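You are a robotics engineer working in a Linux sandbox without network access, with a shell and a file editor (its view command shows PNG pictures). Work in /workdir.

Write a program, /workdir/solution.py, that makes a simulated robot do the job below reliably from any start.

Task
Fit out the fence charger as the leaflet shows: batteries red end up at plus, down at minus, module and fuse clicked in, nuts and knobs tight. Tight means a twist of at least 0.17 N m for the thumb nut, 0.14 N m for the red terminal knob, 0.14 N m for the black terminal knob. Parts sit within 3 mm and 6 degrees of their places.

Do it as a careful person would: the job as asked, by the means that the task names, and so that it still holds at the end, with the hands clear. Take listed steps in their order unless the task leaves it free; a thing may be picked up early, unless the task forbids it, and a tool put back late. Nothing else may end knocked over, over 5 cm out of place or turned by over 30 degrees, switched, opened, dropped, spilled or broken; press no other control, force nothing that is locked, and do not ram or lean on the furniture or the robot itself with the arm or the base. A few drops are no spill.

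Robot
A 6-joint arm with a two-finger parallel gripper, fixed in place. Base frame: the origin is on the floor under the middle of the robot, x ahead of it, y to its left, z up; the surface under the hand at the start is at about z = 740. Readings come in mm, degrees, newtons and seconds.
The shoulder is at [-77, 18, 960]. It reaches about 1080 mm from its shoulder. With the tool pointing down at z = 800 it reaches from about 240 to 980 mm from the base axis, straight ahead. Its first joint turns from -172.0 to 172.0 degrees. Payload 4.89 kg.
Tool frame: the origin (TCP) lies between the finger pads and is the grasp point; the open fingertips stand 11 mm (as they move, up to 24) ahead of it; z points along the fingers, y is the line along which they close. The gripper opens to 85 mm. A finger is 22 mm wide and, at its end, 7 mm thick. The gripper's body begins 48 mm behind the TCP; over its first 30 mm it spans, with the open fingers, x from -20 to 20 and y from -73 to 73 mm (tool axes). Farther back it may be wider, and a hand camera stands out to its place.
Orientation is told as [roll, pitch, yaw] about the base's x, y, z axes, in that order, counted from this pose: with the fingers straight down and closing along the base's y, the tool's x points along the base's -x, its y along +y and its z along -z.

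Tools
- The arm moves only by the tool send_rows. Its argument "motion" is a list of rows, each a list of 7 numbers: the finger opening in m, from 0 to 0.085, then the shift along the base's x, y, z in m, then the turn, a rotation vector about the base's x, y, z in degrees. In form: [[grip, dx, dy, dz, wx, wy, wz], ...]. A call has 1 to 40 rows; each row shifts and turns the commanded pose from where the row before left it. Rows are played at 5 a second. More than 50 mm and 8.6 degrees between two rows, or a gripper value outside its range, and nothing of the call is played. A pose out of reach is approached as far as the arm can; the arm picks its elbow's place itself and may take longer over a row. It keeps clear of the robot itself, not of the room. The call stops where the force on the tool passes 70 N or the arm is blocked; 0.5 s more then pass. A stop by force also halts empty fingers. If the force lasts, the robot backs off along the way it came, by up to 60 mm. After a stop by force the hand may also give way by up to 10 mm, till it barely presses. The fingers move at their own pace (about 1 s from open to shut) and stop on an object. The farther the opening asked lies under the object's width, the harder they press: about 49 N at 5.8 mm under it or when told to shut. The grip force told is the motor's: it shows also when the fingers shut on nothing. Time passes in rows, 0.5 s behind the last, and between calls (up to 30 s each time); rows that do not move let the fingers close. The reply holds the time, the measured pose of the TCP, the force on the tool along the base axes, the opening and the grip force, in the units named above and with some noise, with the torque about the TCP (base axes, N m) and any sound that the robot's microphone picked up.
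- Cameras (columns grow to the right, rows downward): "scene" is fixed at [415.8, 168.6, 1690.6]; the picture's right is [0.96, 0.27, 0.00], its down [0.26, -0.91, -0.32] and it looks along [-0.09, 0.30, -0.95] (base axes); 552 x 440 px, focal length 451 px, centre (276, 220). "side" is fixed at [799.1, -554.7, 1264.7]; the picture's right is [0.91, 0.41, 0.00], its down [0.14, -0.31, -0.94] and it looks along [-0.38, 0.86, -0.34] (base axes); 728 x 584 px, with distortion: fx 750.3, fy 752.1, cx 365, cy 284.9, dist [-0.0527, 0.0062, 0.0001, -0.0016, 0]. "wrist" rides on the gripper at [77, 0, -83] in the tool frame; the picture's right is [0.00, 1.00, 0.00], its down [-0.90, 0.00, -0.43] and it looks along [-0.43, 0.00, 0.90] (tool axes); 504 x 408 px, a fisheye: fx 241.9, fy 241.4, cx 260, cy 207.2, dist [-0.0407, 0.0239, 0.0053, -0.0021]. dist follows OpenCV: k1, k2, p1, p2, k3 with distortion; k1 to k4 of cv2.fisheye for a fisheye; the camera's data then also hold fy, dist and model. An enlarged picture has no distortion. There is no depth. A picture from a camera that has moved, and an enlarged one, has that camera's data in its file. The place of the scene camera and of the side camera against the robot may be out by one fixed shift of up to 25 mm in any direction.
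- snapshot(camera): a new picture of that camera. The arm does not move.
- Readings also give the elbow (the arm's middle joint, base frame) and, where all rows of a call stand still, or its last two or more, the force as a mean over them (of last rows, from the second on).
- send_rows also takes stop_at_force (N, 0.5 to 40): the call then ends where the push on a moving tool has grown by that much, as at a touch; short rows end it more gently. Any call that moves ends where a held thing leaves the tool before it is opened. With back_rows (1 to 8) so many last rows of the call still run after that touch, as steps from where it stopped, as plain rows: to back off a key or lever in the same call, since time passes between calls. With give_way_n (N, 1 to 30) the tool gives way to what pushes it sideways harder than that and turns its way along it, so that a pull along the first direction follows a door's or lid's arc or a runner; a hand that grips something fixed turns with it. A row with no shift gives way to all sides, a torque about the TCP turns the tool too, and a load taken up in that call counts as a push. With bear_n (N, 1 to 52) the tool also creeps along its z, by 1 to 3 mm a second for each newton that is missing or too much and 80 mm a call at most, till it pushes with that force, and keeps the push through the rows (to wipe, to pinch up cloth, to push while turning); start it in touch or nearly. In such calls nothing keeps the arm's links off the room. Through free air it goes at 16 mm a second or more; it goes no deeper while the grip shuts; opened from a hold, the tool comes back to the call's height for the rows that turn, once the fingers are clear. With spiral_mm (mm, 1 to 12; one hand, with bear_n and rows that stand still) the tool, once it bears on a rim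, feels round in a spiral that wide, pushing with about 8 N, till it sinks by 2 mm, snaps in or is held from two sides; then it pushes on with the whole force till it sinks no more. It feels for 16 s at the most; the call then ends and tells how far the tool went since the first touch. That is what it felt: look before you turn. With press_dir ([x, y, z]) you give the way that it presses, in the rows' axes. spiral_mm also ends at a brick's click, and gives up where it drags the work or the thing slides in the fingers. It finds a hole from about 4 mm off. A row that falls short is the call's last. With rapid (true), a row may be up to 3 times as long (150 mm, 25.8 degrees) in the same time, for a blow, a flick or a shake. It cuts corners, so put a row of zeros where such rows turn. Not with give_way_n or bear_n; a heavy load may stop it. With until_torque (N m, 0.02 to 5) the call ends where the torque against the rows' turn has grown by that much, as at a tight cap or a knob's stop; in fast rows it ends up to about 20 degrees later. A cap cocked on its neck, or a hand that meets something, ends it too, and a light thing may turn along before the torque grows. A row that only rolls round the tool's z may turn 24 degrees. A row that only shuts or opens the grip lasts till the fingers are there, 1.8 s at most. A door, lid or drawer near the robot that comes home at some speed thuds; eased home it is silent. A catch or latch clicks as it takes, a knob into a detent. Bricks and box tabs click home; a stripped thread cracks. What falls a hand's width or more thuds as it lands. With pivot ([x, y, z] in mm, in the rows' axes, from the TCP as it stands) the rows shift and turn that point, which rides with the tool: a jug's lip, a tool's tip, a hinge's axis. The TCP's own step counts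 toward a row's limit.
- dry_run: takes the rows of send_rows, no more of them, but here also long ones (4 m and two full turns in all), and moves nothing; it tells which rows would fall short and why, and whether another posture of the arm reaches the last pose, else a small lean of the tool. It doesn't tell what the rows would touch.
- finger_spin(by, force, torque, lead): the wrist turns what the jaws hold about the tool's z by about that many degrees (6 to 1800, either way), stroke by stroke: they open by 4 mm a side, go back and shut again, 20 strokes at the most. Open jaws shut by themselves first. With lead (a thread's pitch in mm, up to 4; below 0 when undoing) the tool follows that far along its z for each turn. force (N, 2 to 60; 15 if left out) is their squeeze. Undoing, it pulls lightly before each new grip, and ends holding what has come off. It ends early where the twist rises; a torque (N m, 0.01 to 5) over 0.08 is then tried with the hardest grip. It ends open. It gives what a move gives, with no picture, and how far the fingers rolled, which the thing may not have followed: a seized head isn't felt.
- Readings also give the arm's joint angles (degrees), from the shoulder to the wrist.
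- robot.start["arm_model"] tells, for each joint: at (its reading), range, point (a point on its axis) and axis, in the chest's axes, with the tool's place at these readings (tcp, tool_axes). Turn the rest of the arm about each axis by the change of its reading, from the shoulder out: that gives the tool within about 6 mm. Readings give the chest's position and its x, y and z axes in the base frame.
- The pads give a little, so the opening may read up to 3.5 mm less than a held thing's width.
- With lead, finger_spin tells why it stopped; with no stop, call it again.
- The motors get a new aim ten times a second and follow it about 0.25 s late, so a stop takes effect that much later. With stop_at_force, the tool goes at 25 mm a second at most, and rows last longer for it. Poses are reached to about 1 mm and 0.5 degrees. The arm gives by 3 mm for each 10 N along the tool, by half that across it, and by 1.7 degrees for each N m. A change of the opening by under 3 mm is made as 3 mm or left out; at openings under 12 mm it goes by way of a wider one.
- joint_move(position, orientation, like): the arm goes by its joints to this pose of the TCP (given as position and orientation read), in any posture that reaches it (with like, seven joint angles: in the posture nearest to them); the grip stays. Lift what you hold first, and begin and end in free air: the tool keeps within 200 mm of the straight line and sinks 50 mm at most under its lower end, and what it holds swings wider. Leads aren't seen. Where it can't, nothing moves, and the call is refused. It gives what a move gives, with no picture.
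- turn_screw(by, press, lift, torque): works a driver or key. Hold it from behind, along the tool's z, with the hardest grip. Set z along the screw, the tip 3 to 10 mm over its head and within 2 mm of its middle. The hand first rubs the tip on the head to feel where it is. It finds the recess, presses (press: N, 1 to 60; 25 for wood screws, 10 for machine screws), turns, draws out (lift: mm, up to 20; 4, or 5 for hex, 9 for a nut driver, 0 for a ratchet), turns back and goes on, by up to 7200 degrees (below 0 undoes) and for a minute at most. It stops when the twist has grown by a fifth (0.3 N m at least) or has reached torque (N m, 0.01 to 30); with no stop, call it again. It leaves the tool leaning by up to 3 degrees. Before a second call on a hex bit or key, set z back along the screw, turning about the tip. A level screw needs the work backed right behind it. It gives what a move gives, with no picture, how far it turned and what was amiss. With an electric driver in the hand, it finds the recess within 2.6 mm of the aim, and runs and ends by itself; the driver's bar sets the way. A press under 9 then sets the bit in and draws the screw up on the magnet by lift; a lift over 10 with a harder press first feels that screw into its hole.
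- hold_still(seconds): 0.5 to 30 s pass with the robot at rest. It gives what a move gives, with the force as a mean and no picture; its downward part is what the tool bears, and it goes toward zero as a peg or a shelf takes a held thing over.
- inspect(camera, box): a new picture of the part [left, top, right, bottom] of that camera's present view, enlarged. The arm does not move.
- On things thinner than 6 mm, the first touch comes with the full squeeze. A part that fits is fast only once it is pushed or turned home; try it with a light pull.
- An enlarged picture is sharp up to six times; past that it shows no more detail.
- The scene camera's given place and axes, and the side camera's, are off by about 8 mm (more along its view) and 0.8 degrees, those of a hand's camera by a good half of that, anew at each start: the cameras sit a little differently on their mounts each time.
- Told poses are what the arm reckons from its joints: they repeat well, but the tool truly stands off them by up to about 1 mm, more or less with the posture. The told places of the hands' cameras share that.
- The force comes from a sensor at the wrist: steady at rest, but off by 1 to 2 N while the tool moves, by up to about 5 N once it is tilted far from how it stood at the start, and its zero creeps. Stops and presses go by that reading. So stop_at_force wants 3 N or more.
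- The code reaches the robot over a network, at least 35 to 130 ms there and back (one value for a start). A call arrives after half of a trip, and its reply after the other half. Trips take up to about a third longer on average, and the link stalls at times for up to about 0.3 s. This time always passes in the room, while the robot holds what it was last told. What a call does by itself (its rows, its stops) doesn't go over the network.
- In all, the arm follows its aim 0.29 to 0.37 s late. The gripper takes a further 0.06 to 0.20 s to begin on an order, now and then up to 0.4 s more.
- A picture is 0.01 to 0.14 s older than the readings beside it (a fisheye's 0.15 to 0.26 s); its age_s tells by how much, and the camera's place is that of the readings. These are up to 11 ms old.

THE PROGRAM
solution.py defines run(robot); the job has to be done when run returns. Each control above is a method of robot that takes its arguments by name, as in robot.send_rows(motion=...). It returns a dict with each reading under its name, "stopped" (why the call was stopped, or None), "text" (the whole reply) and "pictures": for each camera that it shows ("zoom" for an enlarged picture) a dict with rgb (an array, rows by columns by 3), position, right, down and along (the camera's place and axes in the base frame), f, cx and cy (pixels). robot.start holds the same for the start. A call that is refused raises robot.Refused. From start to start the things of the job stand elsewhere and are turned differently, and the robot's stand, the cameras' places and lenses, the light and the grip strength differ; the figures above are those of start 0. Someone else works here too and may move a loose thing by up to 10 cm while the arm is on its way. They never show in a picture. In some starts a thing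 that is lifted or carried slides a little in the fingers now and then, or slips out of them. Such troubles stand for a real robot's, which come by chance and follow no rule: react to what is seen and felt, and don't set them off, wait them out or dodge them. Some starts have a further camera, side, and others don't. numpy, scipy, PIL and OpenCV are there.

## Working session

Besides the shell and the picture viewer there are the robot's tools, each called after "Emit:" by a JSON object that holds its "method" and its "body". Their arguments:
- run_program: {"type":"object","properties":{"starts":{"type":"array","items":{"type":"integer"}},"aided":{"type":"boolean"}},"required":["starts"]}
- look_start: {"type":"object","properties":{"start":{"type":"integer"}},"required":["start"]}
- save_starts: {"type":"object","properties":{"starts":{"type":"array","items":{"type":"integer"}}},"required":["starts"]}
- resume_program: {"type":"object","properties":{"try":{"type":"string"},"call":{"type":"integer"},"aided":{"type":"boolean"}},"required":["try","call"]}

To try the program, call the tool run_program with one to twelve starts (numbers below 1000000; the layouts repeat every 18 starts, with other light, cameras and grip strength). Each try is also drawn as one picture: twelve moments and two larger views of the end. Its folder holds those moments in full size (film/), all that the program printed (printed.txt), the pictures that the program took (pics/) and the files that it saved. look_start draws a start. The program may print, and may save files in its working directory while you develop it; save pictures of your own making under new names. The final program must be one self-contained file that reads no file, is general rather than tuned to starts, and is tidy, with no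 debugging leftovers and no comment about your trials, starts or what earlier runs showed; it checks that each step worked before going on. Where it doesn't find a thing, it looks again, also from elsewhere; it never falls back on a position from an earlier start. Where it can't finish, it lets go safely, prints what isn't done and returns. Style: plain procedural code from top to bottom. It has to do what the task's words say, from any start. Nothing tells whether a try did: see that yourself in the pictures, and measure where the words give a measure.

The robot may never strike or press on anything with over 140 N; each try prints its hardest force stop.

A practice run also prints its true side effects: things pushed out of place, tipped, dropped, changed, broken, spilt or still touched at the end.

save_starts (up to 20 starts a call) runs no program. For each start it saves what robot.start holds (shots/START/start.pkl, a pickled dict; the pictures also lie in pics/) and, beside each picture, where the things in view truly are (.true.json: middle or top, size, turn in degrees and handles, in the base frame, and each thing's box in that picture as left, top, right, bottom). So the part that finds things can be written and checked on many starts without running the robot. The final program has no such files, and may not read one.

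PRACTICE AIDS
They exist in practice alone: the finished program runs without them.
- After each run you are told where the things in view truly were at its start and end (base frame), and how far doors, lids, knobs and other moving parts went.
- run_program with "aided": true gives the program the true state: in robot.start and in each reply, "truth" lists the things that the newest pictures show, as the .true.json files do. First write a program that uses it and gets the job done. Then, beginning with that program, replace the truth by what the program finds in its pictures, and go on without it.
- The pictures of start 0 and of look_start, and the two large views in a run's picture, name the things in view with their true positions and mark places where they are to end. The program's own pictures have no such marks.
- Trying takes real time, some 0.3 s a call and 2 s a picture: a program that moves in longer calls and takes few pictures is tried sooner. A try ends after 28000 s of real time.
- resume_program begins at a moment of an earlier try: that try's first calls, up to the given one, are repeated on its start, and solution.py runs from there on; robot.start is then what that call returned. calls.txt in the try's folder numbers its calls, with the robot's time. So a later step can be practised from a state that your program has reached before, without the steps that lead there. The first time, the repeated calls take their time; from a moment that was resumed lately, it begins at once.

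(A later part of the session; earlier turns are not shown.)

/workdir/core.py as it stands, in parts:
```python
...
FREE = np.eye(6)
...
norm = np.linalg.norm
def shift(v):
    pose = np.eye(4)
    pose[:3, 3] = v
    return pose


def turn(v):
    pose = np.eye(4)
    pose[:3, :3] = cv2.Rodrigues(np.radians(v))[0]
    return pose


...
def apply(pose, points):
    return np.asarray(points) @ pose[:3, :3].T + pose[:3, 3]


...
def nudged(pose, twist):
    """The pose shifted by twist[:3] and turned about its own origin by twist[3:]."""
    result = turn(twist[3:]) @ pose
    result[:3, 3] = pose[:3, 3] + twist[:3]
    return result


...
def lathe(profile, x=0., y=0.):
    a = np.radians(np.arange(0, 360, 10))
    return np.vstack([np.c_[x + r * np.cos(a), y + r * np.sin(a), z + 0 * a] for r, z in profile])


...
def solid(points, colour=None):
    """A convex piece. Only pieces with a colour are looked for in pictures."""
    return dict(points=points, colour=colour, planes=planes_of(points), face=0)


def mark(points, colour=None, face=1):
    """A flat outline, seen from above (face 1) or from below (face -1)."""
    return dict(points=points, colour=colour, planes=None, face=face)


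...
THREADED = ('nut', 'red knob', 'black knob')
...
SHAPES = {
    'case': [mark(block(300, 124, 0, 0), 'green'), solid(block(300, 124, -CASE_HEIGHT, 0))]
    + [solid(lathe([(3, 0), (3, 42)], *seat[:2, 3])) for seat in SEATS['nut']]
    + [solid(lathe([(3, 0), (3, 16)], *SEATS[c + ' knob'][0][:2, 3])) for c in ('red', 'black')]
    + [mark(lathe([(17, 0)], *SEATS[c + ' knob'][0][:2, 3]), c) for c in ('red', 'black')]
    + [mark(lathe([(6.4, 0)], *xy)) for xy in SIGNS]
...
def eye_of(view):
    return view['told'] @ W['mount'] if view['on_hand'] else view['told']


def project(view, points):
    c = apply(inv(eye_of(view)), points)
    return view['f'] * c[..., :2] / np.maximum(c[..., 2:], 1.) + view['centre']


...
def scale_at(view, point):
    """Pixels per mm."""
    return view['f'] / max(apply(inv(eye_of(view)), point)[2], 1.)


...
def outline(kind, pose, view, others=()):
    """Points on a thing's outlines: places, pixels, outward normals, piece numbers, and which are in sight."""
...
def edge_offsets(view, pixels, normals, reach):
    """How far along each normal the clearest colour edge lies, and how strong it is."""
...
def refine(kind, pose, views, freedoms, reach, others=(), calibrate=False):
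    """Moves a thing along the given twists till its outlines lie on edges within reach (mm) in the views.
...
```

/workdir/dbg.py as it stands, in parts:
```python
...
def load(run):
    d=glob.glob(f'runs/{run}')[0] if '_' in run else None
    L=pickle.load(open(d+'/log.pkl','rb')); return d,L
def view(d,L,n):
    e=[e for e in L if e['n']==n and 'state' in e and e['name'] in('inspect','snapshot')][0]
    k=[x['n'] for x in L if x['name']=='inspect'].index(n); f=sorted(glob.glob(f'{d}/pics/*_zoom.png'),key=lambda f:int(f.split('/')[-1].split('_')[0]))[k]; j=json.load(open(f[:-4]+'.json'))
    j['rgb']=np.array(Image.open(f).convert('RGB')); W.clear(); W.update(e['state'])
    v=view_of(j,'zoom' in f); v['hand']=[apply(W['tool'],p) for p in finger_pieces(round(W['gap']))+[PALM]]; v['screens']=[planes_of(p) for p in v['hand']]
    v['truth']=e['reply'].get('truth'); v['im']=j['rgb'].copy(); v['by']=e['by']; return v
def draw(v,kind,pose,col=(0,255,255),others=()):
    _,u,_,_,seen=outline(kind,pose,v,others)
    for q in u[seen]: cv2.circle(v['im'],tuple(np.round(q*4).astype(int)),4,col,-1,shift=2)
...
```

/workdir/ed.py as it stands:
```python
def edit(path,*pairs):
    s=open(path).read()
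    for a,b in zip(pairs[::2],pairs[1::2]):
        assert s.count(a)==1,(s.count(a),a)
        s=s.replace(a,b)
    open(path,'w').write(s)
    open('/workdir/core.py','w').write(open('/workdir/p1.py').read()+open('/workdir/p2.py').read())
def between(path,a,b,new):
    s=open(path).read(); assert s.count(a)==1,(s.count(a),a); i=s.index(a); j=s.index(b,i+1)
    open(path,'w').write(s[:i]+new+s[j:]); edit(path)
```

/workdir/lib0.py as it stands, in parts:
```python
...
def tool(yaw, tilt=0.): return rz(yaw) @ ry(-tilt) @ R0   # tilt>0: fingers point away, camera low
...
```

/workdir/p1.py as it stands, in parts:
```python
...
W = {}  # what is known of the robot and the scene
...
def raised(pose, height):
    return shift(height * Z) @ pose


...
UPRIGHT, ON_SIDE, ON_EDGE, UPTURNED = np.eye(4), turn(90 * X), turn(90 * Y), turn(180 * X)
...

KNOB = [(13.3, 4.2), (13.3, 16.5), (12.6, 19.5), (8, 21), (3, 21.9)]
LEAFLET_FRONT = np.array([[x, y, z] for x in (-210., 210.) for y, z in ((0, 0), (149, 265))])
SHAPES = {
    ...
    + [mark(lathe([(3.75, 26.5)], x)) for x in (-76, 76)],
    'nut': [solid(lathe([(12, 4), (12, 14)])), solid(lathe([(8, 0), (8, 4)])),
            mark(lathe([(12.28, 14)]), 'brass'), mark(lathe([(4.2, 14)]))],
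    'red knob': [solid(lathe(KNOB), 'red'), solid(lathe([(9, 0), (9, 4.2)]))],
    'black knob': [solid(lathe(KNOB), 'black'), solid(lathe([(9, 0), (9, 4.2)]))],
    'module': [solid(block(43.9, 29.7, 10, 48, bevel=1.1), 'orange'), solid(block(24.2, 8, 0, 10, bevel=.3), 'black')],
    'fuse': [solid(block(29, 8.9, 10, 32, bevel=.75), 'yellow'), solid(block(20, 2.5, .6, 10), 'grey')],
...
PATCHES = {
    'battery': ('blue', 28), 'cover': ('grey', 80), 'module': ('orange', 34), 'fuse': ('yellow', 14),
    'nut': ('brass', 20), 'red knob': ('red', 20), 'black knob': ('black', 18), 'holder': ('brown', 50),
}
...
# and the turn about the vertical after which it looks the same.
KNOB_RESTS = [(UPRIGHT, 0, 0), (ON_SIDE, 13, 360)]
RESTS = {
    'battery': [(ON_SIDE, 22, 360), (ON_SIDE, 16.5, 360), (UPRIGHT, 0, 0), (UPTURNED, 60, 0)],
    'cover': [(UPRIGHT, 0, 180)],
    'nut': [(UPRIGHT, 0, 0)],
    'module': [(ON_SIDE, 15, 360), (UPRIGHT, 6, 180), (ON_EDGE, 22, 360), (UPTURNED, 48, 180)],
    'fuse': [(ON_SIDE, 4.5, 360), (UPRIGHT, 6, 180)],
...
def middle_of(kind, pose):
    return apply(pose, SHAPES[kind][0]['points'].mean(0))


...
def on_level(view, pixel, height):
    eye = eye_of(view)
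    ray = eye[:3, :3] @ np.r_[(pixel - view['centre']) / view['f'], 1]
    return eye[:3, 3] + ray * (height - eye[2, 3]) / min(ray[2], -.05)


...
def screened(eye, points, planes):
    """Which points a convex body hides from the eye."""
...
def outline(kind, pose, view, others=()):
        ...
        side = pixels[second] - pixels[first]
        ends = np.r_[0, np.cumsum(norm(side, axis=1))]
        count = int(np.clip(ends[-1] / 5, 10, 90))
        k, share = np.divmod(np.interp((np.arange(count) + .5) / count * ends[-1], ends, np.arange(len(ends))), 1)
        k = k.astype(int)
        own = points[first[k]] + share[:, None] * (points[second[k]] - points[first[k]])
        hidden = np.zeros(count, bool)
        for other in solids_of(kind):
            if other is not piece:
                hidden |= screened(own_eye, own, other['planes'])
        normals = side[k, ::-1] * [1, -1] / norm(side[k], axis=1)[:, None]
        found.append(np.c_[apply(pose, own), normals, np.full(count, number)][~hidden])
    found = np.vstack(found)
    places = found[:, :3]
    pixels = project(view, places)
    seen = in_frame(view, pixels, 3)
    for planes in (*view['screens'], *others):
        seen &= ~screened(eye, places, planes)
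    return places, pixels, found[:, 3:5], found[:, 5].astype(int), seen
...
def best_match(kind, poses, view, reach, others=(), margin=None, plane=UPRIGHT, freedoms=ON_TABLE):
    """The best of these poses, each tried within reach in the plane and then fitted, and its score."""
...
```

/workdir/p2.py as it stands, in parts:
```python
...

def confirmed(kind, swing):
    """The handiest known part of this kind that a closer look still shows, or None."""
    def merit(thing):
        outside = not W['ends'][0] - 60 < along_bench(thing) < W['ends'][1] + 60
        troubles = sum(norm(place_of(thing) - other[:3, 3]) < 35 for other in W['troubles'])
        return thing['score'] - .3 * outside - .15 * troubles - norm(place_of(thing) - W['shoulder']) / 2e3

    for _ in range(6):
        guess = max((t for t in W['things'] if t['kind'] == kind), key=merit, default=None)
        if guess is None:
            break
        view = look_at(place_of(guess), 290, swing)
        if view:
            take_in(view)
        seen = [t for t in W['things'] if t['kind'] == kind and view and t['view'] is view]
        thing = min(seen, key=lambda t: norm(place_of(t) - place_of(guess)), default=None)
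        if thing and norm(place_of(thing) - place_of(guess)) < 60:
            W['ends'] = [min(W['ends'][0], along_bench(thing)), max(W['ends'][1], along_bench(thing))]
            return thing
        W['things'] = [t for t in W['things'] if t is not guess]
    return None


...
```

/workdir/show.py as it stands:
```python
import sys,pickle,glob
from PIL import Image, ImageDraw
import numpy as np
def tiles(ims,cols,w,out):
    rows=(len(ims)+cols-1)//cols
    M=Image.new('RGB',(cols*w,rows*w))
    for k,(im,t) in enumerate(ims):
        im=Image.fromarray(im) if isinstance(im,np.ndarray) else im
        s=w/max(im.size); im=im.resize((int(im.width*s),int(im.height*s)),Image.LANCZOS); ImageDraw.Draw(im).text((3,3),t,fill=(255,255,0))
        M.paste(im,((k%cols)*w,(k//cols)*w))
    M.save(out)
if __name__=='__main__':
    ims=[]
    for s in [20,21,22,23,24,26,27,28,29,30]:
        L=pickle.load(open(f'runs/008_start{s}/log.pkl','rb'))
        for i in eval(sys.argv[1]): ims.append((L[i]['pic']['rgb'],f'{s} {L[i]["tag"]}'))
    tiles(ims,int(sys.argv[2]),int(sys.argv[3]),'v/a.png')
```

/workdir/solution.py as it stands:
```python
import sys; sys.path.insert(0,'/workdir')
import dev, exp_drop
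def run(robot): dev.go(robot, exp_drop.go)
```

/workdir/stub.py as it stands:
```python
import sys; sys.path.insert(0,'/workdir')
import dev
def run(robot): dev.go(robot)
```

Emit:
{"method": "run_program", "body": {"starts": [0,3,5,7,10,13], "aided": true}}

```text
start 0: the program ran to its end; ended at 238 s after 134 calls; force stops 0; side effects: fence fuse is still touched; picture: runs/014_start0/film.png
truly, at the start (base frame, mm): fence charger case middle [393.0, 506.0, 785.0], turned -46.0 degrees; battery middle [114.0, 713.0, 762.0], turned -45.0 degrees; battery middle [153.0, 672.0, 762.0], turned -45.0 degrees; battery middle [192.0, 633.0, 762.0], turned -45.0 degrees; battery middle [179.0, 778.0, 762.0], turned -45.0 degrees; battery middle [219.0, 738.0, 762.0], turned -45.0 degrees; battery middle [257.0, 698.0, 762.0], turned -45.0 degrees; battery cover middle [456.0, 234.0, 761.0], turned 145.0 degrees; thumb nut middle [149.0, 567.0, 747.0], turned -100.0 degrees; thumb nut middle [215.0, 529.0, 747.0], turned -35.0 degrees; red terminal knob middle [231.0, 434.0, 751.0], turned 68.0 degrees; black terminal knob middle [319.0, 424.0, 751.0], turned 8.0 degrees; pulse module middle [548.0, 535.0, 755.0], turned 50.0 degrees; blade fuse middle [523.0, 346.0, 762.0], turned -45.0 degrees
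truly, at the end (base frame, mm): fence charger case middle [393.0, 506.0, 785.0], turned -46.0 degrees; battery middle [114.0, 713.0, 762.0], turned -45.0 degrees; battery middle [153.0, 672.0, 762.0], turned -45.0 degrees; battery middle [192.0, 633.0, 762.0], turned -45.0 degrees; battery middle [179.0, 778.0, 762.0], turned -45.0 degrees; battery middle [219.0, 738.0, 762.0], turned -45.0 degrees; battery middle [257.0, 698.0, 762.0], turned -45.0 degrees; battery cover middle [456.0, 234.0, 761.0], turned 145.0 degrees; thumb nut middle [203.0, 406.0, 747.0], turned 151.0 degrees; thumb nut middle [757.0, 313.0, 751.0], turned -168.0 degrees; red terminal knob middle [681.0, 322.0, 752.0], turned -179.0 degrees; black terminal knob middle [98.0, 528.0, 752.0], turned -43.0 degrees; pulse module middle [548.0, 535.0, 755.0], turned 50.0 degrees; blade fuse middle [523.0, 347.0, 819.0], turned -45.0 degrees; pillar middle [852.0, 194.0, 834.0], turned -45.0 degrees; leaflet middle [607.0, 714.0, 873.0], turned -43.0 degrees
134 238s Stopped: CRASH Traceback (most recent call last):
  File "/workdir/dev.py", line 35, in go
    if resume: resume(p)
               ~~~~~~^^^
  File "/workdir/exp_drop.py", line 11, in go
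    spots.sort(key=lambda s:norm(s-W['bench'][:3,3])); s=spots[rng.integers(min(8,len(spots)))]
                                                               ~~~~~~~~~~~~^^^^^^^^^^^^^^^^^^^
  File "numpy/random/_generator.pyx", line 677, in numpy.random._generator.Generator.integers
  File "numpy/random/_bounded_integers.pyx", line 1334, in numpy.random._bounded_integers._rand_int64
ValueError: high <= 0

calls 134 clock 238.1 real 193 cpu 17

start 3: the program ran to its end; ended at 146 s after 92 calls; force stops 0; side effects: fence red is still touched; picture: runs/014_start3/film.png
truly, at the start (base frame, mm): fence charger case middle [397.0, 645.0, 785.0], turned -39.0 degrees; battery middle [79.0, 819.0, 762.0], turned -45.0 degrees; battery middle [117.0, 778.0, 762.0], turned -45.0 degrees; battery middle [157.0, 739.0, 762.0], turned -45.0 degrees; battery middle [144.0, 884.0, 762.0], turned -45.0 degrees; battery middle [184.0, 844.0, 762.0], turned -45.0 degrees; battery middle [222.0, 804.0, 762.0], turned -45.0 degrees; battery cover middle [632.0, 340.0, 761.0], turned -14.0 degrees; thumb nut middle [217.0, 653.0, 747.0], turned 94.0 degrees; thumb nut middle [256.0, 609.0, 747.0], turned -117.0 degrees; red terminal knob middle [261.0, 537.0, 751.0], turned -159.0 degrees; black terminal knob middle [393.0, 471.0, 751.0], turned 37.0 degrees; pulse module middle [530.0, 495.0, 770.0], turned -45.0 degrees; blade fuse middle [395.0, 386.0, 744.0], turned -169.0 degrees
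truly, at the end (base frame, mm): 
92 146s Stopped: CRASH Traceback (most recent call last):
  File "/workdir/dev.py", line 35, in go
    if resume: resume(p)
               ~~~~~~^^^
  File "/workdir/exp_drop.py", line 11, in go
    spots.sort(key=lambda s:norm(s-W['bench'][:3,3])); s=spots[rng.integers(min(8,len(spots)))]
                                                               ~~~~~~~~~~~~^^^^^^^^^^^^^^^^^^^
  File "numpy/random/_generator.pyx", line 677, in numpy.random._generator.Generator.integers
  File "numpy/random/_bounded_integers.pyx", line 1334, in numpy.random._bounded_integers._rand_int64
ValueError: high <= 0

calls 92 clock 146.4 real 118 cpu 11

start 5: the program ran to its end; ended at 234 s after 148 calls; force stops 0; side effects: fence red on the floor; picture: runs/014_start5/film.png
truly, at the start (base frame, mm): fence charger case middle [588.0, 258.0, 785.0], turned 108.0 degrees; battery middle [535.0, 573.0, 762.0], turned -90.0 degrees; battery middle [533.0, 517.0, 762.0], turned -90.0 degrees; battery middle [533.0, 461.0, 762.0], turned -90.0 degrees; battery middle [627.0, 573.0, 762.0], turned -90.0 degrees; battery middle [627.0, 517.0, 762.0], turned -90.0 degrees; battery middle [625.0, 461.0, 762.0], turned -90.0 degrees; battery cover middle [455.0, -177.0, 761.0], turned -46.0 degrees; thumb nut middle [449.0, 327.0, 747.0], turned -140.0 degrees; thumb nut middle [398.0, 304.0, 747.0], turned 91.0 degrees; red terminal knob middle [392.0, 212.0, 751.0], turned 24.0 degrees; black terminal knob middle [453.0, 23.0, 751.0], turned 129.0 degrees; pulse module middle [671.0, -57.0, 755.0], turned 180.0 degrees; blade fuse middle [556.0, -42.0, 744.0], turned -66.0 degrees
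truly, at the end (base frame, mm): fence charger case middle [588.0, 258.0, 785.0], turned 108.0 degrees; battery middle [535.0, 573.0, 762.0], turned -90.0 degrees; battery middle [533.0, 517.0, 762.0], turned -90.0 degrees; battery middle [533.0, 461.0, 762.0], turned -90.0 degrees; battery middle [627.0, 573.0, 762.0], turned -90.0 degrees; battery middle [627.0, 517.0, 762.0], turned -90.0 degrees; battery middle [625.0, 461.0, 762.0], turned -90.0 degrees; battery cover middle [455.0, -177.0, 761.0], turned -46.0 degrees; thumb nut middle [471.0, 137.0, 747.0], turned -152.0 degrees; thumb nut middle [393.0, 449.0, 747.0], turned 96.0 degrees; red terminal knob middle [-28.0, 469.0, 11.0], turned 92.0 degrees; black terminal knob middle [453.0, 23.0, 751.0], turned 129.0 degrees; pulse module middle [771.0, -96.0, 762.0], turned -134.0 degrees; blade fuse middle [306.0, 525.0, 744.0], turned 145.0 degrees; pillar middle [690.0, -315.0, 834.0], turned -90.0 degrees; leaflet middle [869.0, 146.0, 873.0], turned -87.0 degrees
91 143s Trying red knob there is no clear way for the hand
96 153s Trying black knob the black knob is no longer where it was
calls 148 clock 234.3 real 192 cpu 14

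start 7: the program ran to its end; ended at 139 s after 84 calls; force stops 0; side effects: fence red is still touched; picture: runs/014_start7/film.png
truly, at the start (base frame, mm): fence charger case middle [394.0, 712.0, 785.0], turned -46.0 degrees; battery middle [114.0, 854.0, 762.0], turned -45.0 degrees; battery middle [153.0, 814.0, 762.0], turned -45.0 degrees; battery middle [192.0, 774.0, 762.0], turned -45.0 degrees; battery middle [179.0, 919.0, 762.0], turned -45.0 degrees; battery middle [219.0, 880.0, 762.0], turned -45.0 degrees; battery middle [257.0, 839.0, 762.0], turned -45.0 degrees; battery cover middle [583.0, 291.0, 761.0], turned 127.0 degrees; thumb nut middle [279.0, 614.0, 747.0], turned 122.0 degrees; thumb nut middle [223.0, 659.0, 747.0], turned 115.0 degrees; red terminal knob middle [349.0, 527.0, 751.0], turned 179.0 degrees; black terminal knob middle [400.0, 431.0, 751.0], turned -96.0 degrees; pulse module middle [663.0, 624.0, 755.0], turned 21.0 degrees; blade fuse middle [577.0, 445.0, 744.0], turned 139.0 degrees
truly, at the end (base frame, mm): fence charger case middle [394.0, 712.0, 785.0], turned -46.0 degrees; battery middle [114.0, 854.0, 762.0], turned -45.0 degrees; battery middle [153.0, 814.0, 762.0], turned -45.0 degrees; battery middle [192.0, 774.0, 762.0], turned -45.0 degrees; battery middle [179.0, 919.0, 762.0], turned -45.0 degrees; battery middle [219.0, 880.0, 762.0], turned -45.0 degrees; battery middle [257.0, 839.0, 762.0], turned -45.0 degrees; battery cover middle [583.0, 291.0, 761.0], turned 127.0 degrees; thumb nut middle [342.0, 544.0, 747.0], turned 9.0 degrees; thumb nut middle [194.0, 571.0, 747.0], turned 150.0 degrees; red terminal knob middle [455.0, 531.0, 808.0], turned 115.0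 degrees; black terminal knob middle [400.0, 431.0, 751.0], turned -96.0 degrees; pulse module middle [663.0, 624.0, 755.0], turned 21.0 degrees; blade fuse middle [577.0, 445.0, 744.0], turned 139.0 degrees; leaflet middle [513.0, 929.0, 873.0], turned -35.0 degrees; pillar middle [852.0, 336.0, 834.0], turned -45.0 degrees
84 138s Stopped: CRASH Traceback (most recent call last):
  File "/workdir/dev.py", line 35, in go
    if resume: resume(p)
               ~~~~~~^^^
  File "/workdir/exp_drop.py", line 11, in go
    spots.sort(key=lambda s:norm(s-W['bench'][:3,3])); s=spots[rng.integers(min(8,len(spots)))]
                                                               ~~~~~~~~~~~~^^^^^^^^^^^^^^^^^^^
  File "numpy/random/_generator.pyx", line 677, in numpy.random._generator.Generator.integers
  File "numpy/random/_bounded_integers.pyx", line 1334, in numpy.random._bounded_integers._rand_int64
ValueError: high <= 0

calls 84 clock 138.5 real 116 cpu 12

start 10: the program ran to its end; ended at 278 s after 178 calls; force stops 0; side effects: none; picture: runs/014_start10/film.png
truly, at the start (base frame, mm): fence charger case middle [312.0, 578.0, 785.0], turned 135.0 degrees; battery middle [43.0, 784.0, 762.0], turned -45.0 degrees; battery middle [82.0, 743.0, 762.0], turned -45.0 degrees; battery middle [121.0, 703.0, 762.0], turned -45.0 degrees; battery middle [108.0, 849.0, 762.0], turned -45.0 degrees; battery middle [148.0, 809.0, 762.0], turned -45.0 degrees; battery middle [187.0, 768.0, 762.0], turned -45.0 degrees; battery cover middle [612.0, 301.0, 761.0], turned 144.0 degrees; thumb nut middle [44.0, 560.0, 747.0], turned 57.0 degrees; thumb nut middle [166.0, 585.0, 747.0], turned -48.0 degrees; red terminal knob middle [317.0, 422.0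, 751.0], turned -55.0 degrees; black terminal knob middle [282.0, 360.0, 751.0], turned 14.0 degrees; pulse module middle [495.0, 460.0, 770.0], turned -45.0 degrees; blade fuse middle [410.0, 337.0, 744.0], turned -35.0 degrees
truly, at the end (base frame, mm): fence charger case middle [312.0, 578.0, 785.0], turned 135.0 degrees; battery middle [43.0, 784.0, 762.0], turned -45.0 degrees; battery middle [82.0, 743.0, 762.0], turned -45.0 degrees; battery middle [121.0, 703.0, 762.0], turned -45.0 degrees; battery middle [108.0, 849.0, 762.0], turned -45.0 degrees; battery middle [148.0, 809.0, 762.0], turned -45.0 degrees; battery middle [187.0, 768.0, 762.0], turned -45.0 degrees; battery cover middle [612.0, 301.0, 761.0], turned 144.0 degrees; thumb nut middle [154.0, 483.0, 747.0], turned 136.0 degrees; thumb nut middle [-28.0, 632.0, 747.0], turned -2.0 degrees; red terminal knob middle [-146.0, 724.0, 751.0], turned -96.0 degrees; black terminal knob middle [-214.0, 643.0, 752.0], turned -64.0 degrees; pulse module middle [454.0, 250.0, 762.0], turned -86.0 degrees; blade fuse middle [-58.0, 519.0, 744.0], turned -37.0 degrees; tree spindle middle [704.0, 138.0, 854.0], turned -45.0 degrees; pillar middle [781.0, 265.0, 834.0], turned -45.0 degrees
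calls 178 clock 277.5 real 227 cpu 15

start 13: the program ran to its end; ended at 290 s after 174 calls; force stops 0; side effects: none; picture: runs/014_start13/film.png
truly, at the start (base frame, mm): fence charger case middle [478.0, 648.0, 785.0], turned -52.0 degrees; battery middle [149.0, 819.0, 762.0], turned -45.0 degrees; battery middle [188.0, 778.0, 762.0], turned -45.0 degrees; battery middle [228.0, 739.0, 762.0], turned -45.0 degrees; battery middle [214.0, 884.0, 762.0], turned -45.0 degrees; battery middle [254.0, 844.0, 762.0], turned -45.0 degrees; battery middle [293.0, 804.0, 762.0], turned -45.0 degrees; battery cover middle [723.0, 307.0, 761.0], turned -123.0 degrees; thumb nut middle [232.0, 502.0, 747.0], turned -36.0 degrees; thumb nut middle [414.0, 488.0, 747.0], turned -39.0 degrees; red terminal knob middle [324.0, 505.0, 751.0], turned 42.0 degrees; black terminal knob middle [463.0, 416.0, 751.0], turned -122.0 degrees; pulse module middle [627.0, 369.0, 755.0], turned -32.0 degrees; blade fuse middle [399.0, 378.0, 744.0], turned -111.0 degrees
truly, at the end (base frame, mm): fence charger case middle [478.0, 648.0, 785.0], turned -52.0 degrees; battery middle [149.0, 819.0, 762.0], turned -45.0 degrees; battery middle [188.0, 778.0, 762.0], turned -45.0 degrees; battery middle [228.0, 739.0, 762.0], turned -45.0 degrees; battery middle [214.0, 884.0, 762.0], turned -45.0 degrees; battery middle [254.0, 844.0, 762.0], turned -45.0 degrees; battery middle [293.0, 804.0, 762.0], turned -45.0 degrees; battery cover middle [723.0, 307.0, 761.0], turned -123.0 degrees; thumb nut middle [494.0, 325.0, 747.0], turned 56.0 degrees; thumb nut middle [213.0, 592.0, 747.0], turned -10.0 degrees; red terminal knob middle [88.0, 766.0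, 752.0], turned 173.0 degrees; black terminal knob middle [225.0, 567.0, 752.0], turned 170.0 degrees; pulse module middle [475.0, 474.0, 762.0], turned -156.0 degrees; blade fuse middle [69.0, 550.0, 744.0], turned -71.0 degrees; leaflet middle [573.0, 869.0, 873.0], turned -50.0 degrees; pillar middle [887.0, 301.0, 834.0], turned -45.0 degrees
calls 174 clock 290.0 real 229 cpu 12
```

```bash
cd /workdir; cp stub.py solution.py; grep -h drop runs/014_*/log.txt | cut -d' ' -f4- | sort; cat > t44.py <<'EOF'
from dbg import *
S=[]
for s in (0,3,5,7,10,13):
    d,L=load(f'014_start{s}'); drops=[l.split() for l in open(d+'/log.txt') if ' drop ' in l]
    for l in drops:
        n=int(l[0]); kind=' '.join(l[3:l.index('lean')]); name={'nut':'nut','red knob':'red term','black knob':'black term'}.get(kind,kind)
        es=[]
        for e in L:
            if e['n']>n and e['name']=='inspect':
                if 'confirmed' in e['by'] or 'survey' in e['by']: break
                es.append(e)
        if not es: continue
        last=es[-1]; tool=last['state']['tool']
        ts=[t for e in es for t in e['reply'].get('truth') or [] if name in t['name']]
        if not ts: continue
        t=min(ts,key=lambda t:norm(np.array(t['centre'])[:2]-tool[:2,3]))
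        S.append(dict(run=f'014_start{s}',kind=kind,ns=[e['n'] for e in es],truth=t)); print(s,kind,[e['n'] for e in es],t['centre'],t['yaw'],t['tilt'])
pickle.dump(S,open('drops.pkl','wb'))
ims=[]
for s in S:
    if s['kind'] in THREADED and s['truth']['tilt']>5:
        d,L=load(s['run']); v=view(d,L,s['ns'][-1]); u=project(v,np.array(s['truth']['centre'])).astype(int); h=110
        im=np.pad(v['im'],((h,h),(h,h),(0,0)))[u[1]:u[1]+2*h,u[0]:u[0]+2*h]
        ims.append((im,f"{s['run'][4:]} {s['kind']} {s['truth']['tilt']}"))
tiles(ims,6,300,'v/a.png')
EOF
python t44.py
```

```text
"/workdir/exp_drop.py", line 11, in go
"/workdir/exp_drop.py", line 11, in go
"/workdir/exp_drop.py", line 11, in go
black knob lean 0 tilt 86 moved [ 71. -71.  12.]
black knob lean 68 tilt 86 moved [-187.  124.   12.]
black knob lean 68 tilt 86 moved [81. 75. 12.]
fuse lean 0 tilt 90 moved [-3. 28.  4.]
fuse lean 68 tilt 90 moved [ 9. 27.  4.]
fuse lean 68 tilt 90 moved [-100.   90.    4.]
module lean 45 tilt 90 moved [ 108. -126.   22.]
module lean 68 tilt 90 moved [ 56. -16.  22.]
module lean 68 tilt 90 moved [106.  11.  22.]
nut lean 0 tilt -1 moved [0. 0. 0.]
nut lean 0 tilt 0 moved [-0. -0.  7.]
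nut lean 0 tilt 0 moved [-0. -1.  7.]
nut lean 0 tilt 0 moved [-2. -5.  7.]
nut lean 0 tilt 0 moved [-2. -6.  7.]
nut lean 0 tilt 0 moved [-5.  2.  7.]
nut lean 0 tilt 0 moved [10.  6.  7.]
nut lean 0 tilt 180 moved [ 3. 21.  7.]
nut lean 45 tilt 0 moved [92. 29.  7.]
nut lean 45 tilt 90 moved [142.  37.  11.]
nut lean 68 tilt 0 moved [ 66. -21.   7.]
nut lean 68 tilt 0 moved [-17.  48.   7.]
red knob lean 0 tilt 0 moved [-119.  205.   11.]
red knob lean 45 tilt 86 moved [-239.  184.   12.]
red knob lean 68 tilt 180 moved [-325.  -29. -729.]
red knob lean 68 tilt 86 moved [66. 46. 12.]
0 nut [40, 42, 44, 46, 48] [757.0, 313.0, 751.0] -168.0 90
0 nut [63, 65, 67, 69, 71] [203.0, 406.0, 747.0] 151.0 0
0 red knob [90, 92, 94, 96, 98] [681.0, 322.0, 752.0] -179.0 86
0 black knob [112, 114, 116, 118, 120] [98.0, 528.0, 752.0] -43.0 86
3 nut [43, 45, 47, 49, 51] [278.0, 427.0, 747.0] -124.0 0
5 nut [43, 45, 47, 49, 51] [393.0, 449.0, 747.0] 96.0 0
5 nut [70, 72, 74, 76, 78] [471.0, 137.0, 747.0] -152.0 0
5 fuse [116, 118, 120, 122, 124] [306.0, 525.0, 744.0] 145.0 90
5 module [140, 142, 144, 146, 148] [771.0, -96.0, 762.0] -134.0 90
7 nut [40, 42, 44, 46, 48] [342.0, 544.0, 747.0] 9.0 0
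7 nut [64, 66, 68, 70, 72] [194.0, 571.0, 747.0] 150.0 0
10 nut [44, 46, 48, 50, 52] [154.0, 483.0, 747.0] 136.0 0
10 nut [67, 69, 71, 73, 75] [-28.0, 632.0, 747.0] -2.0 0
10 red knob [92, 94, 96, 98, 100] [-146.0, 724.0, 751.0] -96.0 0
10 black knob [119, 121, 123, 125, 127] [-214.0, 643.0, 752.0] -64.0 86
10 fuse [143, 145, 147, 149, 151] [-58.0, 519.0, 744.0] -37.0 90
10 module [170, 172, 174, 176, 178] [454.0, 250.0, 762.0] -86.0 90
13 nut [43, 45, 47, 49, 51] [213.0, 592.0, 747.0] -10.0 0
13 nut [70, 72, 74, 76, 78] [494.0, 325.0, 747.0] 56.0 180
13 red knob [93, 95, 97, 99, 101] [88.0, 766.0, 752.0] 173.0 86
13 black knob [116, 118, 120, 122, 124] [225.0, 567.0, 752.0] 170.0 86
13 fuse [139, 141, 143, 145, 147] [69.0, 550.0, 744.0] -71.0 90
13 module [166, 168, 170, 172, 174] [475.0, 474.0, 762.0] -156.0 90
```

View /workdir/v/a.png

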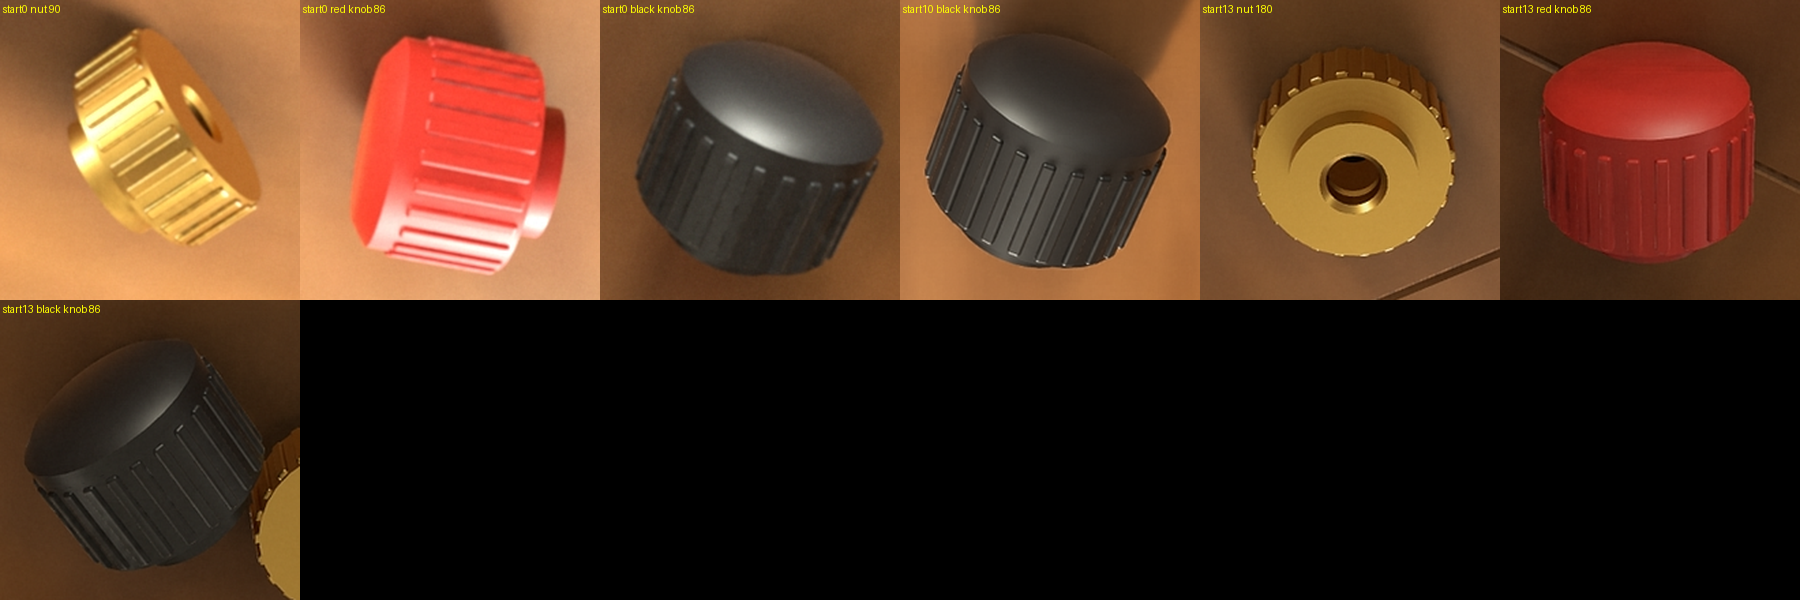

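```bash
cd /workdir; cat > t45.py <<'EOF'
from dbg import *
from scipy.optimize import least_squares
S=pickle.load(open('drops.pkl','rb'))
def shapes(p,col):
    rs,zb,r0,r1,z1,rr,zr,apex=p
    dome=[(rr*f,zr+(apex-zr)*(1-f*f)) for f in (.75,.45,.1)]
    return [solid(lathe([(r0,zb),(r1,z1),(rr,zr)]+dome),col),solid(lathe([(rs,0),(rs,zb)]),col),mark(lathe([(rr,zr)]))]
p=np.array([8,4.2,13,13.3,16.5,12.4,19.5,22.])
data=[]
for s in S:
    if 'knob' in s['kind']:
        d,L=load(s['run']); vs=[]
        for n in s['ns'][-2:]:
            v=view(d,L,n); v['told']=eye_of(v); v['on_hand']=False; vs.append(v)
        t=s['truth']; col=s['kind'].split()[0]; core.SHAPES[s['kind']]=shapes(p,col)
        best=None
        for yaw in range(0,360,15) if t['tilt']>5 else (0,):
            pose=shift(t['centre'])@turn(yaw*Z)@turn(t['tilt']*X)@shift(-11*Z)
            pose,sup=refine(s['kind'],pose,vs,FREE[[0,1,2,5]],3.)
            if best is None or sup>best[1]: best=pose,sup,yaw
        print(s['run'],s['kind'],best[1],best[2],t['yaw'],apply(best[0],11*Z)-t['centre']); data.append([s['kind'],col,best[0],vs])
for it in range(3):
    pts=[]
    for kind,col,pose,vs in data:
        core.SHAPES[kind]=shapes(p,col); e=[]
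        for v in vs:
            _,u,nr,num,seen=outline(kind,pose,v); off,st=edge_offsets(v,u,nr,max(2.5,(1.2,.8,.5)[it]*scale_at(v,pose[:3,3]))); ok=seen&(st>12)
            e.append(((u+off[:,None]*nr)[ok],num[ok]))
        pts.append(e)
    def res(x):
        r=[]
        for i,((kind,col,pose,vs),e) in enumerate(zip(data,pts)):
            sh=SH(tuple(x[:8])); q=nudged(pose,x[8+6*i:14+6*i]); r+=list(x[11+6*i:14+6*i]*.02)
            for v,(u,num) in zip(vs,e):
                for k,piece in enumerate(sh):
                    h=ConvexHull(project(v,apply(q,piece['points']))).equations
                    r+=list((u[num==k]@h[:,:2].T+h[:,2]).max(1)/scale_at(v,pose[:3,3]))
        return np.array(r+[(x[7]-22)*5])
    import functools; SH=functools.lru_cache(lambda p:shapes(p,'red'))
    x=least_squares(res,np.r_[p,np.zeros(6*len(data))],loss='cauchy',f_scale=.15,diff_step=None,max_nfev=15).x; p=x[:8]
    for i,dd in enumerate(data): dd[2]=nudged(dd[2],x[8+6*i:14+6*i])
    print(p,np.median(abs(res(x))),[(round(np.degrees(np.arccos(dd[2][2,2])),1),round(dd[2][2,3],1)) for dd in data])
ims=[]
for kind,col,pose,vs in data:
    core.SHAPES[kind]=shapes(p,col)
    for v in vs:
        draw(v,kind,pose); u=project(v,apply(pose,11*Z)).astype(int); h=int(20*scale_at(v,pose[:3,3]))
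        ims.append((np.pad(v['im'],((h,h),(h,h),(0,0)))[u[1]:u[1]+2*h,u[0]:u[0]+2*h],kind))
tiles(ims,6,260,'v/a.png')
EOF
python t45.py
```

```text
014_start0 red knob 0.5361216730038023 165 -179.0 [ 0.82  0.18 -1.45]
014_start0 black knob 0.5162337662337663 285 -43.0 [-0.37  1.11  0.31]
014_start10 red knob 0.6548042704626335 0 -96.0 [ 1.   -1.83  4.38]
014_start10 black knob 0.5161290322580645 315 -64.0 [ 0.07 -1.06  1.82]
014_start13 red knob 0.543046357615894 0 173.0 [ 0.29 -0.7   0.75]
014_start13 black knob 0.42474916387959866 15 170.0 [0.94 0.04 0.44]
[ 8.74  4.01 13.08 13.33 15.52 12.69 19.94 21.38] 0.2899834107410191 [(np.float64(86.4), np.float64(750.0)), (np.float64(84.5), np.float64(751.1)), (np.float64(0.0), np.float64(741.3)), (np.float64(84.7), np.float64(752.3)), (np.float64(84.3), np.float64(751.0)), (np.float64(83.7), np.float64(750.4))]
[ 8.62  4.1  13.09 13.34 15.6  12.71 20.04 21.29] 0.1551410240889336 [(np.float64(86.6), np.float64(750.2)), (np.float64(84.6), np.float64(751.0)), (np.float64(0.6), np.float64(740.6)), (np.float64(84.6), np.float64(752.3)), (np.float64(84.3), np.float64(751.0)), (np.float64(83.8), np.float64(750.4))]
[ 8.6   4.12 13.07 13.35 15.28 12.72 20.07 21.29] 0.12494112393464393 [(np.float64(86.6), np.float64(750.1)), (np.float64(84.6), np.float64(751.1)), (np.float64(0.7), np.float64(740.5)), (np.float64(84.7), np.float64(752.3)), (np.float64(84.3), np.float64(751.0)), (np.float64(83.8), np.float64(750.3))]
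```

View /workdir/v/a.png

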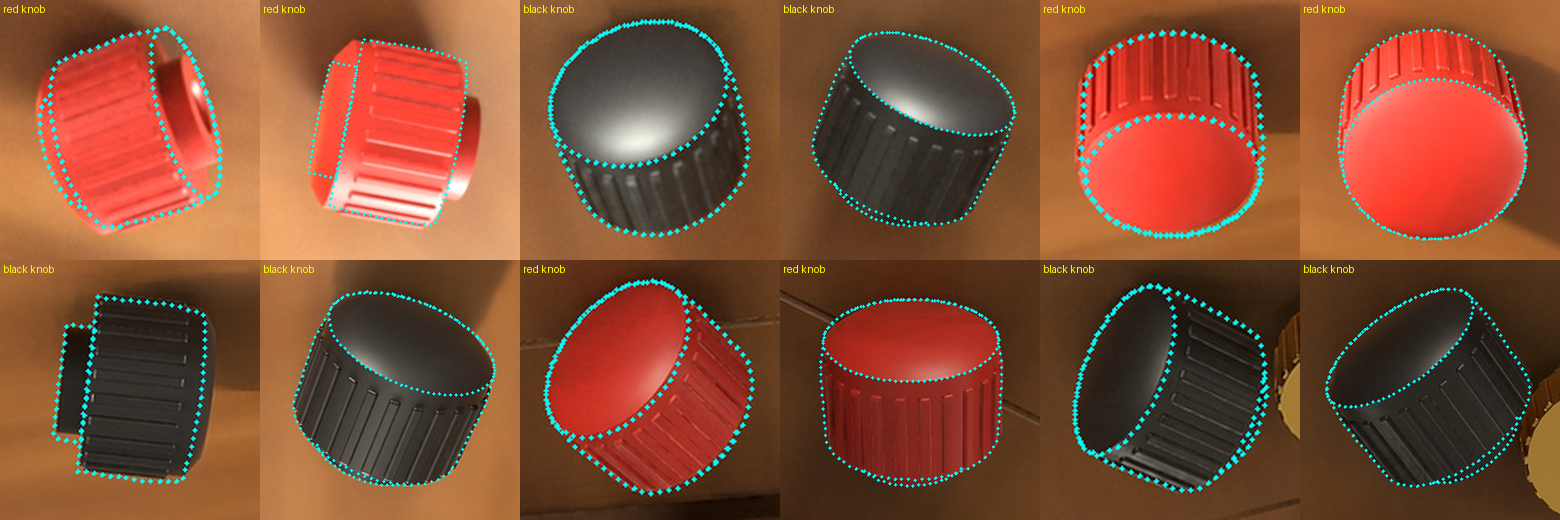

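```bash
cd /workdir; sed -i 's/for yaw in range(0,360,15) if t\[.tilt.\]>5 else (0,):/for yaw in ((335,345,355) if not data else range(0,360,15)) if t["tilt"]>5 else (0,):/; s/for it in range(3)/for it in range(4)/; s/(1.2,.8,.5)/(2,1.2,.8,.5)/' t45.py; python t45.py | tail -2 | sed 's/np.float64//g'
```

```text
[ 8.24  4.27 12.96 13.32 15.68 12.71 20.43 22.  ] 0.18470297404484343 [((82.7), (750.5)), ((84.4), (751.1)), ((0.7), (740.2)), ((84.5), (752.4)), ((84.3), (750.9)), ((83.8), (750.1))]
[ 8.08  4.46 13.   13.32 15.77 12.72 20.57 21.61] 0.16571902164035648 [((82.4), (750.4)), ((84.5), (751.0)), ((0.8), (739.9)), ((84.5), (752.3)), ((84.3), (750.9)), ((83.8), (750.2))]
```

View /workdir/v/a.png

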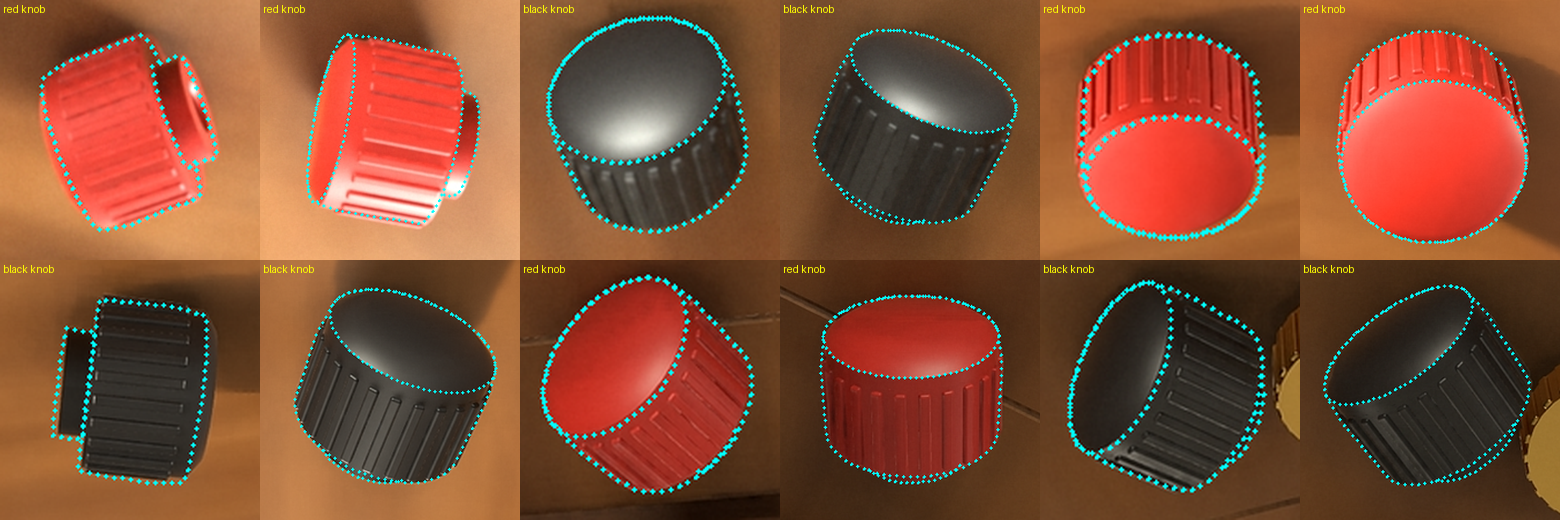

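```bash
cd /workdir; python - <<'EOF'
from ed import *
edit('p1.py',
"KNOB = [(13.3, 4.2), (13.3, 16.5), (12.6, 19.5), (8, 21), (3, 21.9)]\n",
"KNOB = [(13, 4.3), (13.3, 15.7), (12.7, 20.4), (9.5, 21.3), (5.7, 21.9), (1, 22.2)]\n",
"""    'red knob': [solid(lathe(KNOB), 'red'), solid(lathe([(9, 0), (9, 4.2)]))],
    'black knob': [solid(lathe(KNOB), 'black'), solid(lathe([(9, 0), (9, 4.2)]))],
""","""    **{f'{colour} knob': [solid(lathe(KNOB), colour), solid(lathe([(8, 0), (8, 4.3)]), colour),
                          mark(lathe(KNOB[2:3])), mark(lathe([(8, 0)]), face=-1)] for colour in ('red', 'black')},
""",
"""    'nut': [solid(lathe([(12, 4), (12, 14)])), solid(lathe([(8, 0), (8, 4)])),
            mark(lathe([(12.28, 14)]), 'brass'), mark(lathe([(4.2, 14)]))],
""","""    'nut': [solid(lathe([(12.3, 4), (12.3, 14)]), 'brass'), solid(lathe([(8, 0), (8, 4)]), 'brass'),
            mark(lathe([(12.28, 14)]), 'brass'), mark(lathe([(4.2, 14)])),
            mark(lathe([(12.28, 4)]), 'brass', -1), mark(lathe([(8, 0)]), face=-1), mark(lathe([(4.2, 0)]), face=-1)],
""",
"KNOB_RESTS = [(UPRIGHT, 0, 0), (ON_SIDE, 13, 360)]","KNOB_RESTS = [(UPRIGHT, 0, 0), (turn(85 * X), 11.2, 360), (UPTURNED, 22, 0)]",
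"    'nut': [(UPRIGHT, 0, 0)],","    'nut': [(UPRIGHT, 0, 0), (ON_SIDE, 11.5, 360), (UPTURNED, 14, 0)],",
"""            if other is not piece:
                hidden |= screened(own_eye, own, other['planes'])
""","""            if other is not piece:  # there is no edge to see in front of a piece of the same colour
                blends = not piece['face'] and other['colour'] == piece['colour']
                hidden |= screened(own_eye, own + blends * (own - own_eye), other['planes'])
""")
EOF
cat > t46.py <<'EOF'
from dbg import *
import os
def crop_sets():
    S=[s for s in pickle.load(open('drops.pkl','rb')) if s['kind'] in THREADED]
    for run in ('013_start12','013_start13','013_start16','013_start17','013_start38','013_start39','013_start43'):
        d,L=load(run); ins=[e for e in L if e['name']=='inspect']
        for a,b in zip(ins,ins[1:]):
            if 'pick_up' in b['by']:
                tool=b['state']['tool']; ts=[t for t in b['reply'].get('truth') or [] if 'nut' in t['name'] or 'knob' in t['name']]
                t=min(ts,key=lambda t:norm(np.array(t['centre'])[:2]-tool[:2,3]),default=None)
                if t and norm(np.array(t['centre'])[:2]-tool[:2,3])<10:
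                    S.append(dict(run=run,kind='nut' if 'nut' in t['name'] else t['name'].split()[0]+' knob',ns=[a['n'],b['n']],truth=t))
    return S
def scores(kind,v,c):
    out=[]
    for o,h,per in RESTS[kind]:
        rest=raised(o,W['table']+h); m=middle_of(kind,rest); place=on_level(v,project(v,c),m[2])
        poses=[shift(place)@turn(y*Z)@shift(-m)@rest for y in range(0,max(per,1),12)]
        out.append(best_match(kind,poses,v,.35*PATCHES[kind][1]+3))
    return out
if __name__=='__main__':
  S=crop_sets(); pickle.dump(S,open('threaded.pkl','wb'))
  for s in sorted(S,key=lambda s:(s['kind'],s['truth']['tilt'])):
    d,L=load(s['run']); line=f"{s['run'][2:]:10}{s['kind'][:3]} {s['truth']['tilt']:3}"
    for n in s['ns'][-4:] if len(s['ns'])>2 else s['ns']:
        v=view(d,L,n); line+=' | '+' '.join(f'{100*x[1]:2.0f}' for x in scores(s['kind'],v,np.array(s['truth']['centre'])))
    print(line)
EOF
python t46.py
```

```text
3_start12 bla   0 | 63 55 46 | 71 37 51
3_start13 bla   0 | 66 54 55 | 24 35 48
3_start13 bla   0 | 64 46 51 | 71 38 50
3_start16 bla   0 | 66 54 44 | 69 40 48
3_start17 bla   0 | 65 56 45 | 78 44 55
3_start38 bla   0 | 68 62 48 | 80 45 58
3_start39 bla   0 | 66 46 51 | 69 40 50
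4_start0  bla  86 | 69 85 70 | 47 72 50 | 67 66 60 | 51 79 48
4_start10 bla  86 | 53 86 50 | 56 81 49 | 35 66 42 | 56 71 54
4_start13 bla  86 | 46 54 46 | 47 66 50 | 38 35 38 | 43 60 44
4_start0  nut   0 | 90 47 72 | 83 45 72 | 51 37 24 | 86 57 53
4_start3  nut   0 | 91 52 80 | 85 61 74 | 86 61 62 | 87 54 55
4_start5  nut   0 | 86 53 75 | 90 53 72 | 85 55 60 | 85 57 53
4_start5  nut   0 | 94 49 76 | 91 48 78 | 87 52 63 | 86 58 55
4_start7  nut   0 | 92 57 77 | 90 49 76 | 86 64 59 | 86 55 54
4_start7  nut   0 | 92 61 80 | 88 59 78 | 85 64 62 | 86 54 58
4_start10 nut   0 | 91 48 77 | 84 54 72 | 82 51 58 | 83 60 52
4_start10 nut   0 | 49 34 47 | 52 33 45 | 56 37 33 | 56 38 36
4_start13 nut   0 | 92 51 82 | 90 58 74 | 84 63 63 | 87 57 57
3_start12 nut   0 | 84 60 75 | 85 57 51
3_start12 nut   0 | 90 46 76 | 86 55 55
3_start13 nut   0 | 91 60 81 | 87 54 55
3_start13 nut   0 | 93 56 80 | 87 53 55
3_start16 nut   0 | 88 56 68 | 86 56 53
3_start16 nut   0 | 90 47 75 | 85 54 54
3_start17 nut   0 | 85 52 77 | 86 58 54
3_start17 nut   0 | 90 52 77 | 86 53 56
3_start38 nut   0 | 91 59 78 | 88 61 60
3_start38 nut   0 | 91 56 77 | 89 58 56
3_start39 nut   0 | 91 63 78 | 86 56 55
3_start39 nut   0 | 94 58 80 | 87 59 54
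3_start43 nut   0 | 89 48 75 | 88 64 55
3_start43 nut   0 | 94 56 76 | 87 56 58
4_start0  nut  90 | 38 43 31 | 33 35 24 | 30 31 32 | 38 45 41
4_start13 nut 180 | 88 52 90 | 85 48 88 | 69 62 74 | 73 60 81
4_start10 red   0 | 94 70 76 | 98 81 78 | 93 87 83 | 95 62 64
3_start12 red   0 | 100 64 79 | 94 51 68
3_start13 red   0 | 96 75 80 | 91 48 65
3_start16 red   0 | 98 68 78 | 96 50 66
3_start17 red   0 | 99 73 78 | 95 52 67
3_start38 red   0 | 99 72 78 | 96 52 69
3_start39 red   0 | 98 67 79 | 96 53 67
3_start43 red   0 | 97 66 75 | 89 62 65
4_start0  red  86 | 76 84 73 | 65 93 61 | 48 55 52 | 44 75 49
4_start13 red  86 | 66 97 64 | 67 92 71 | 46 98 57 | 62 94 63
3_start43 red  86 | 63 83 65 | 46 90 50
3_start43 red  86 | 67 98 69 | 46 83 50
3_start43 red  86 | 62 77 61 | 37 88 55
3_start43 red  86 | 67 97 71 | 66 92 66
```

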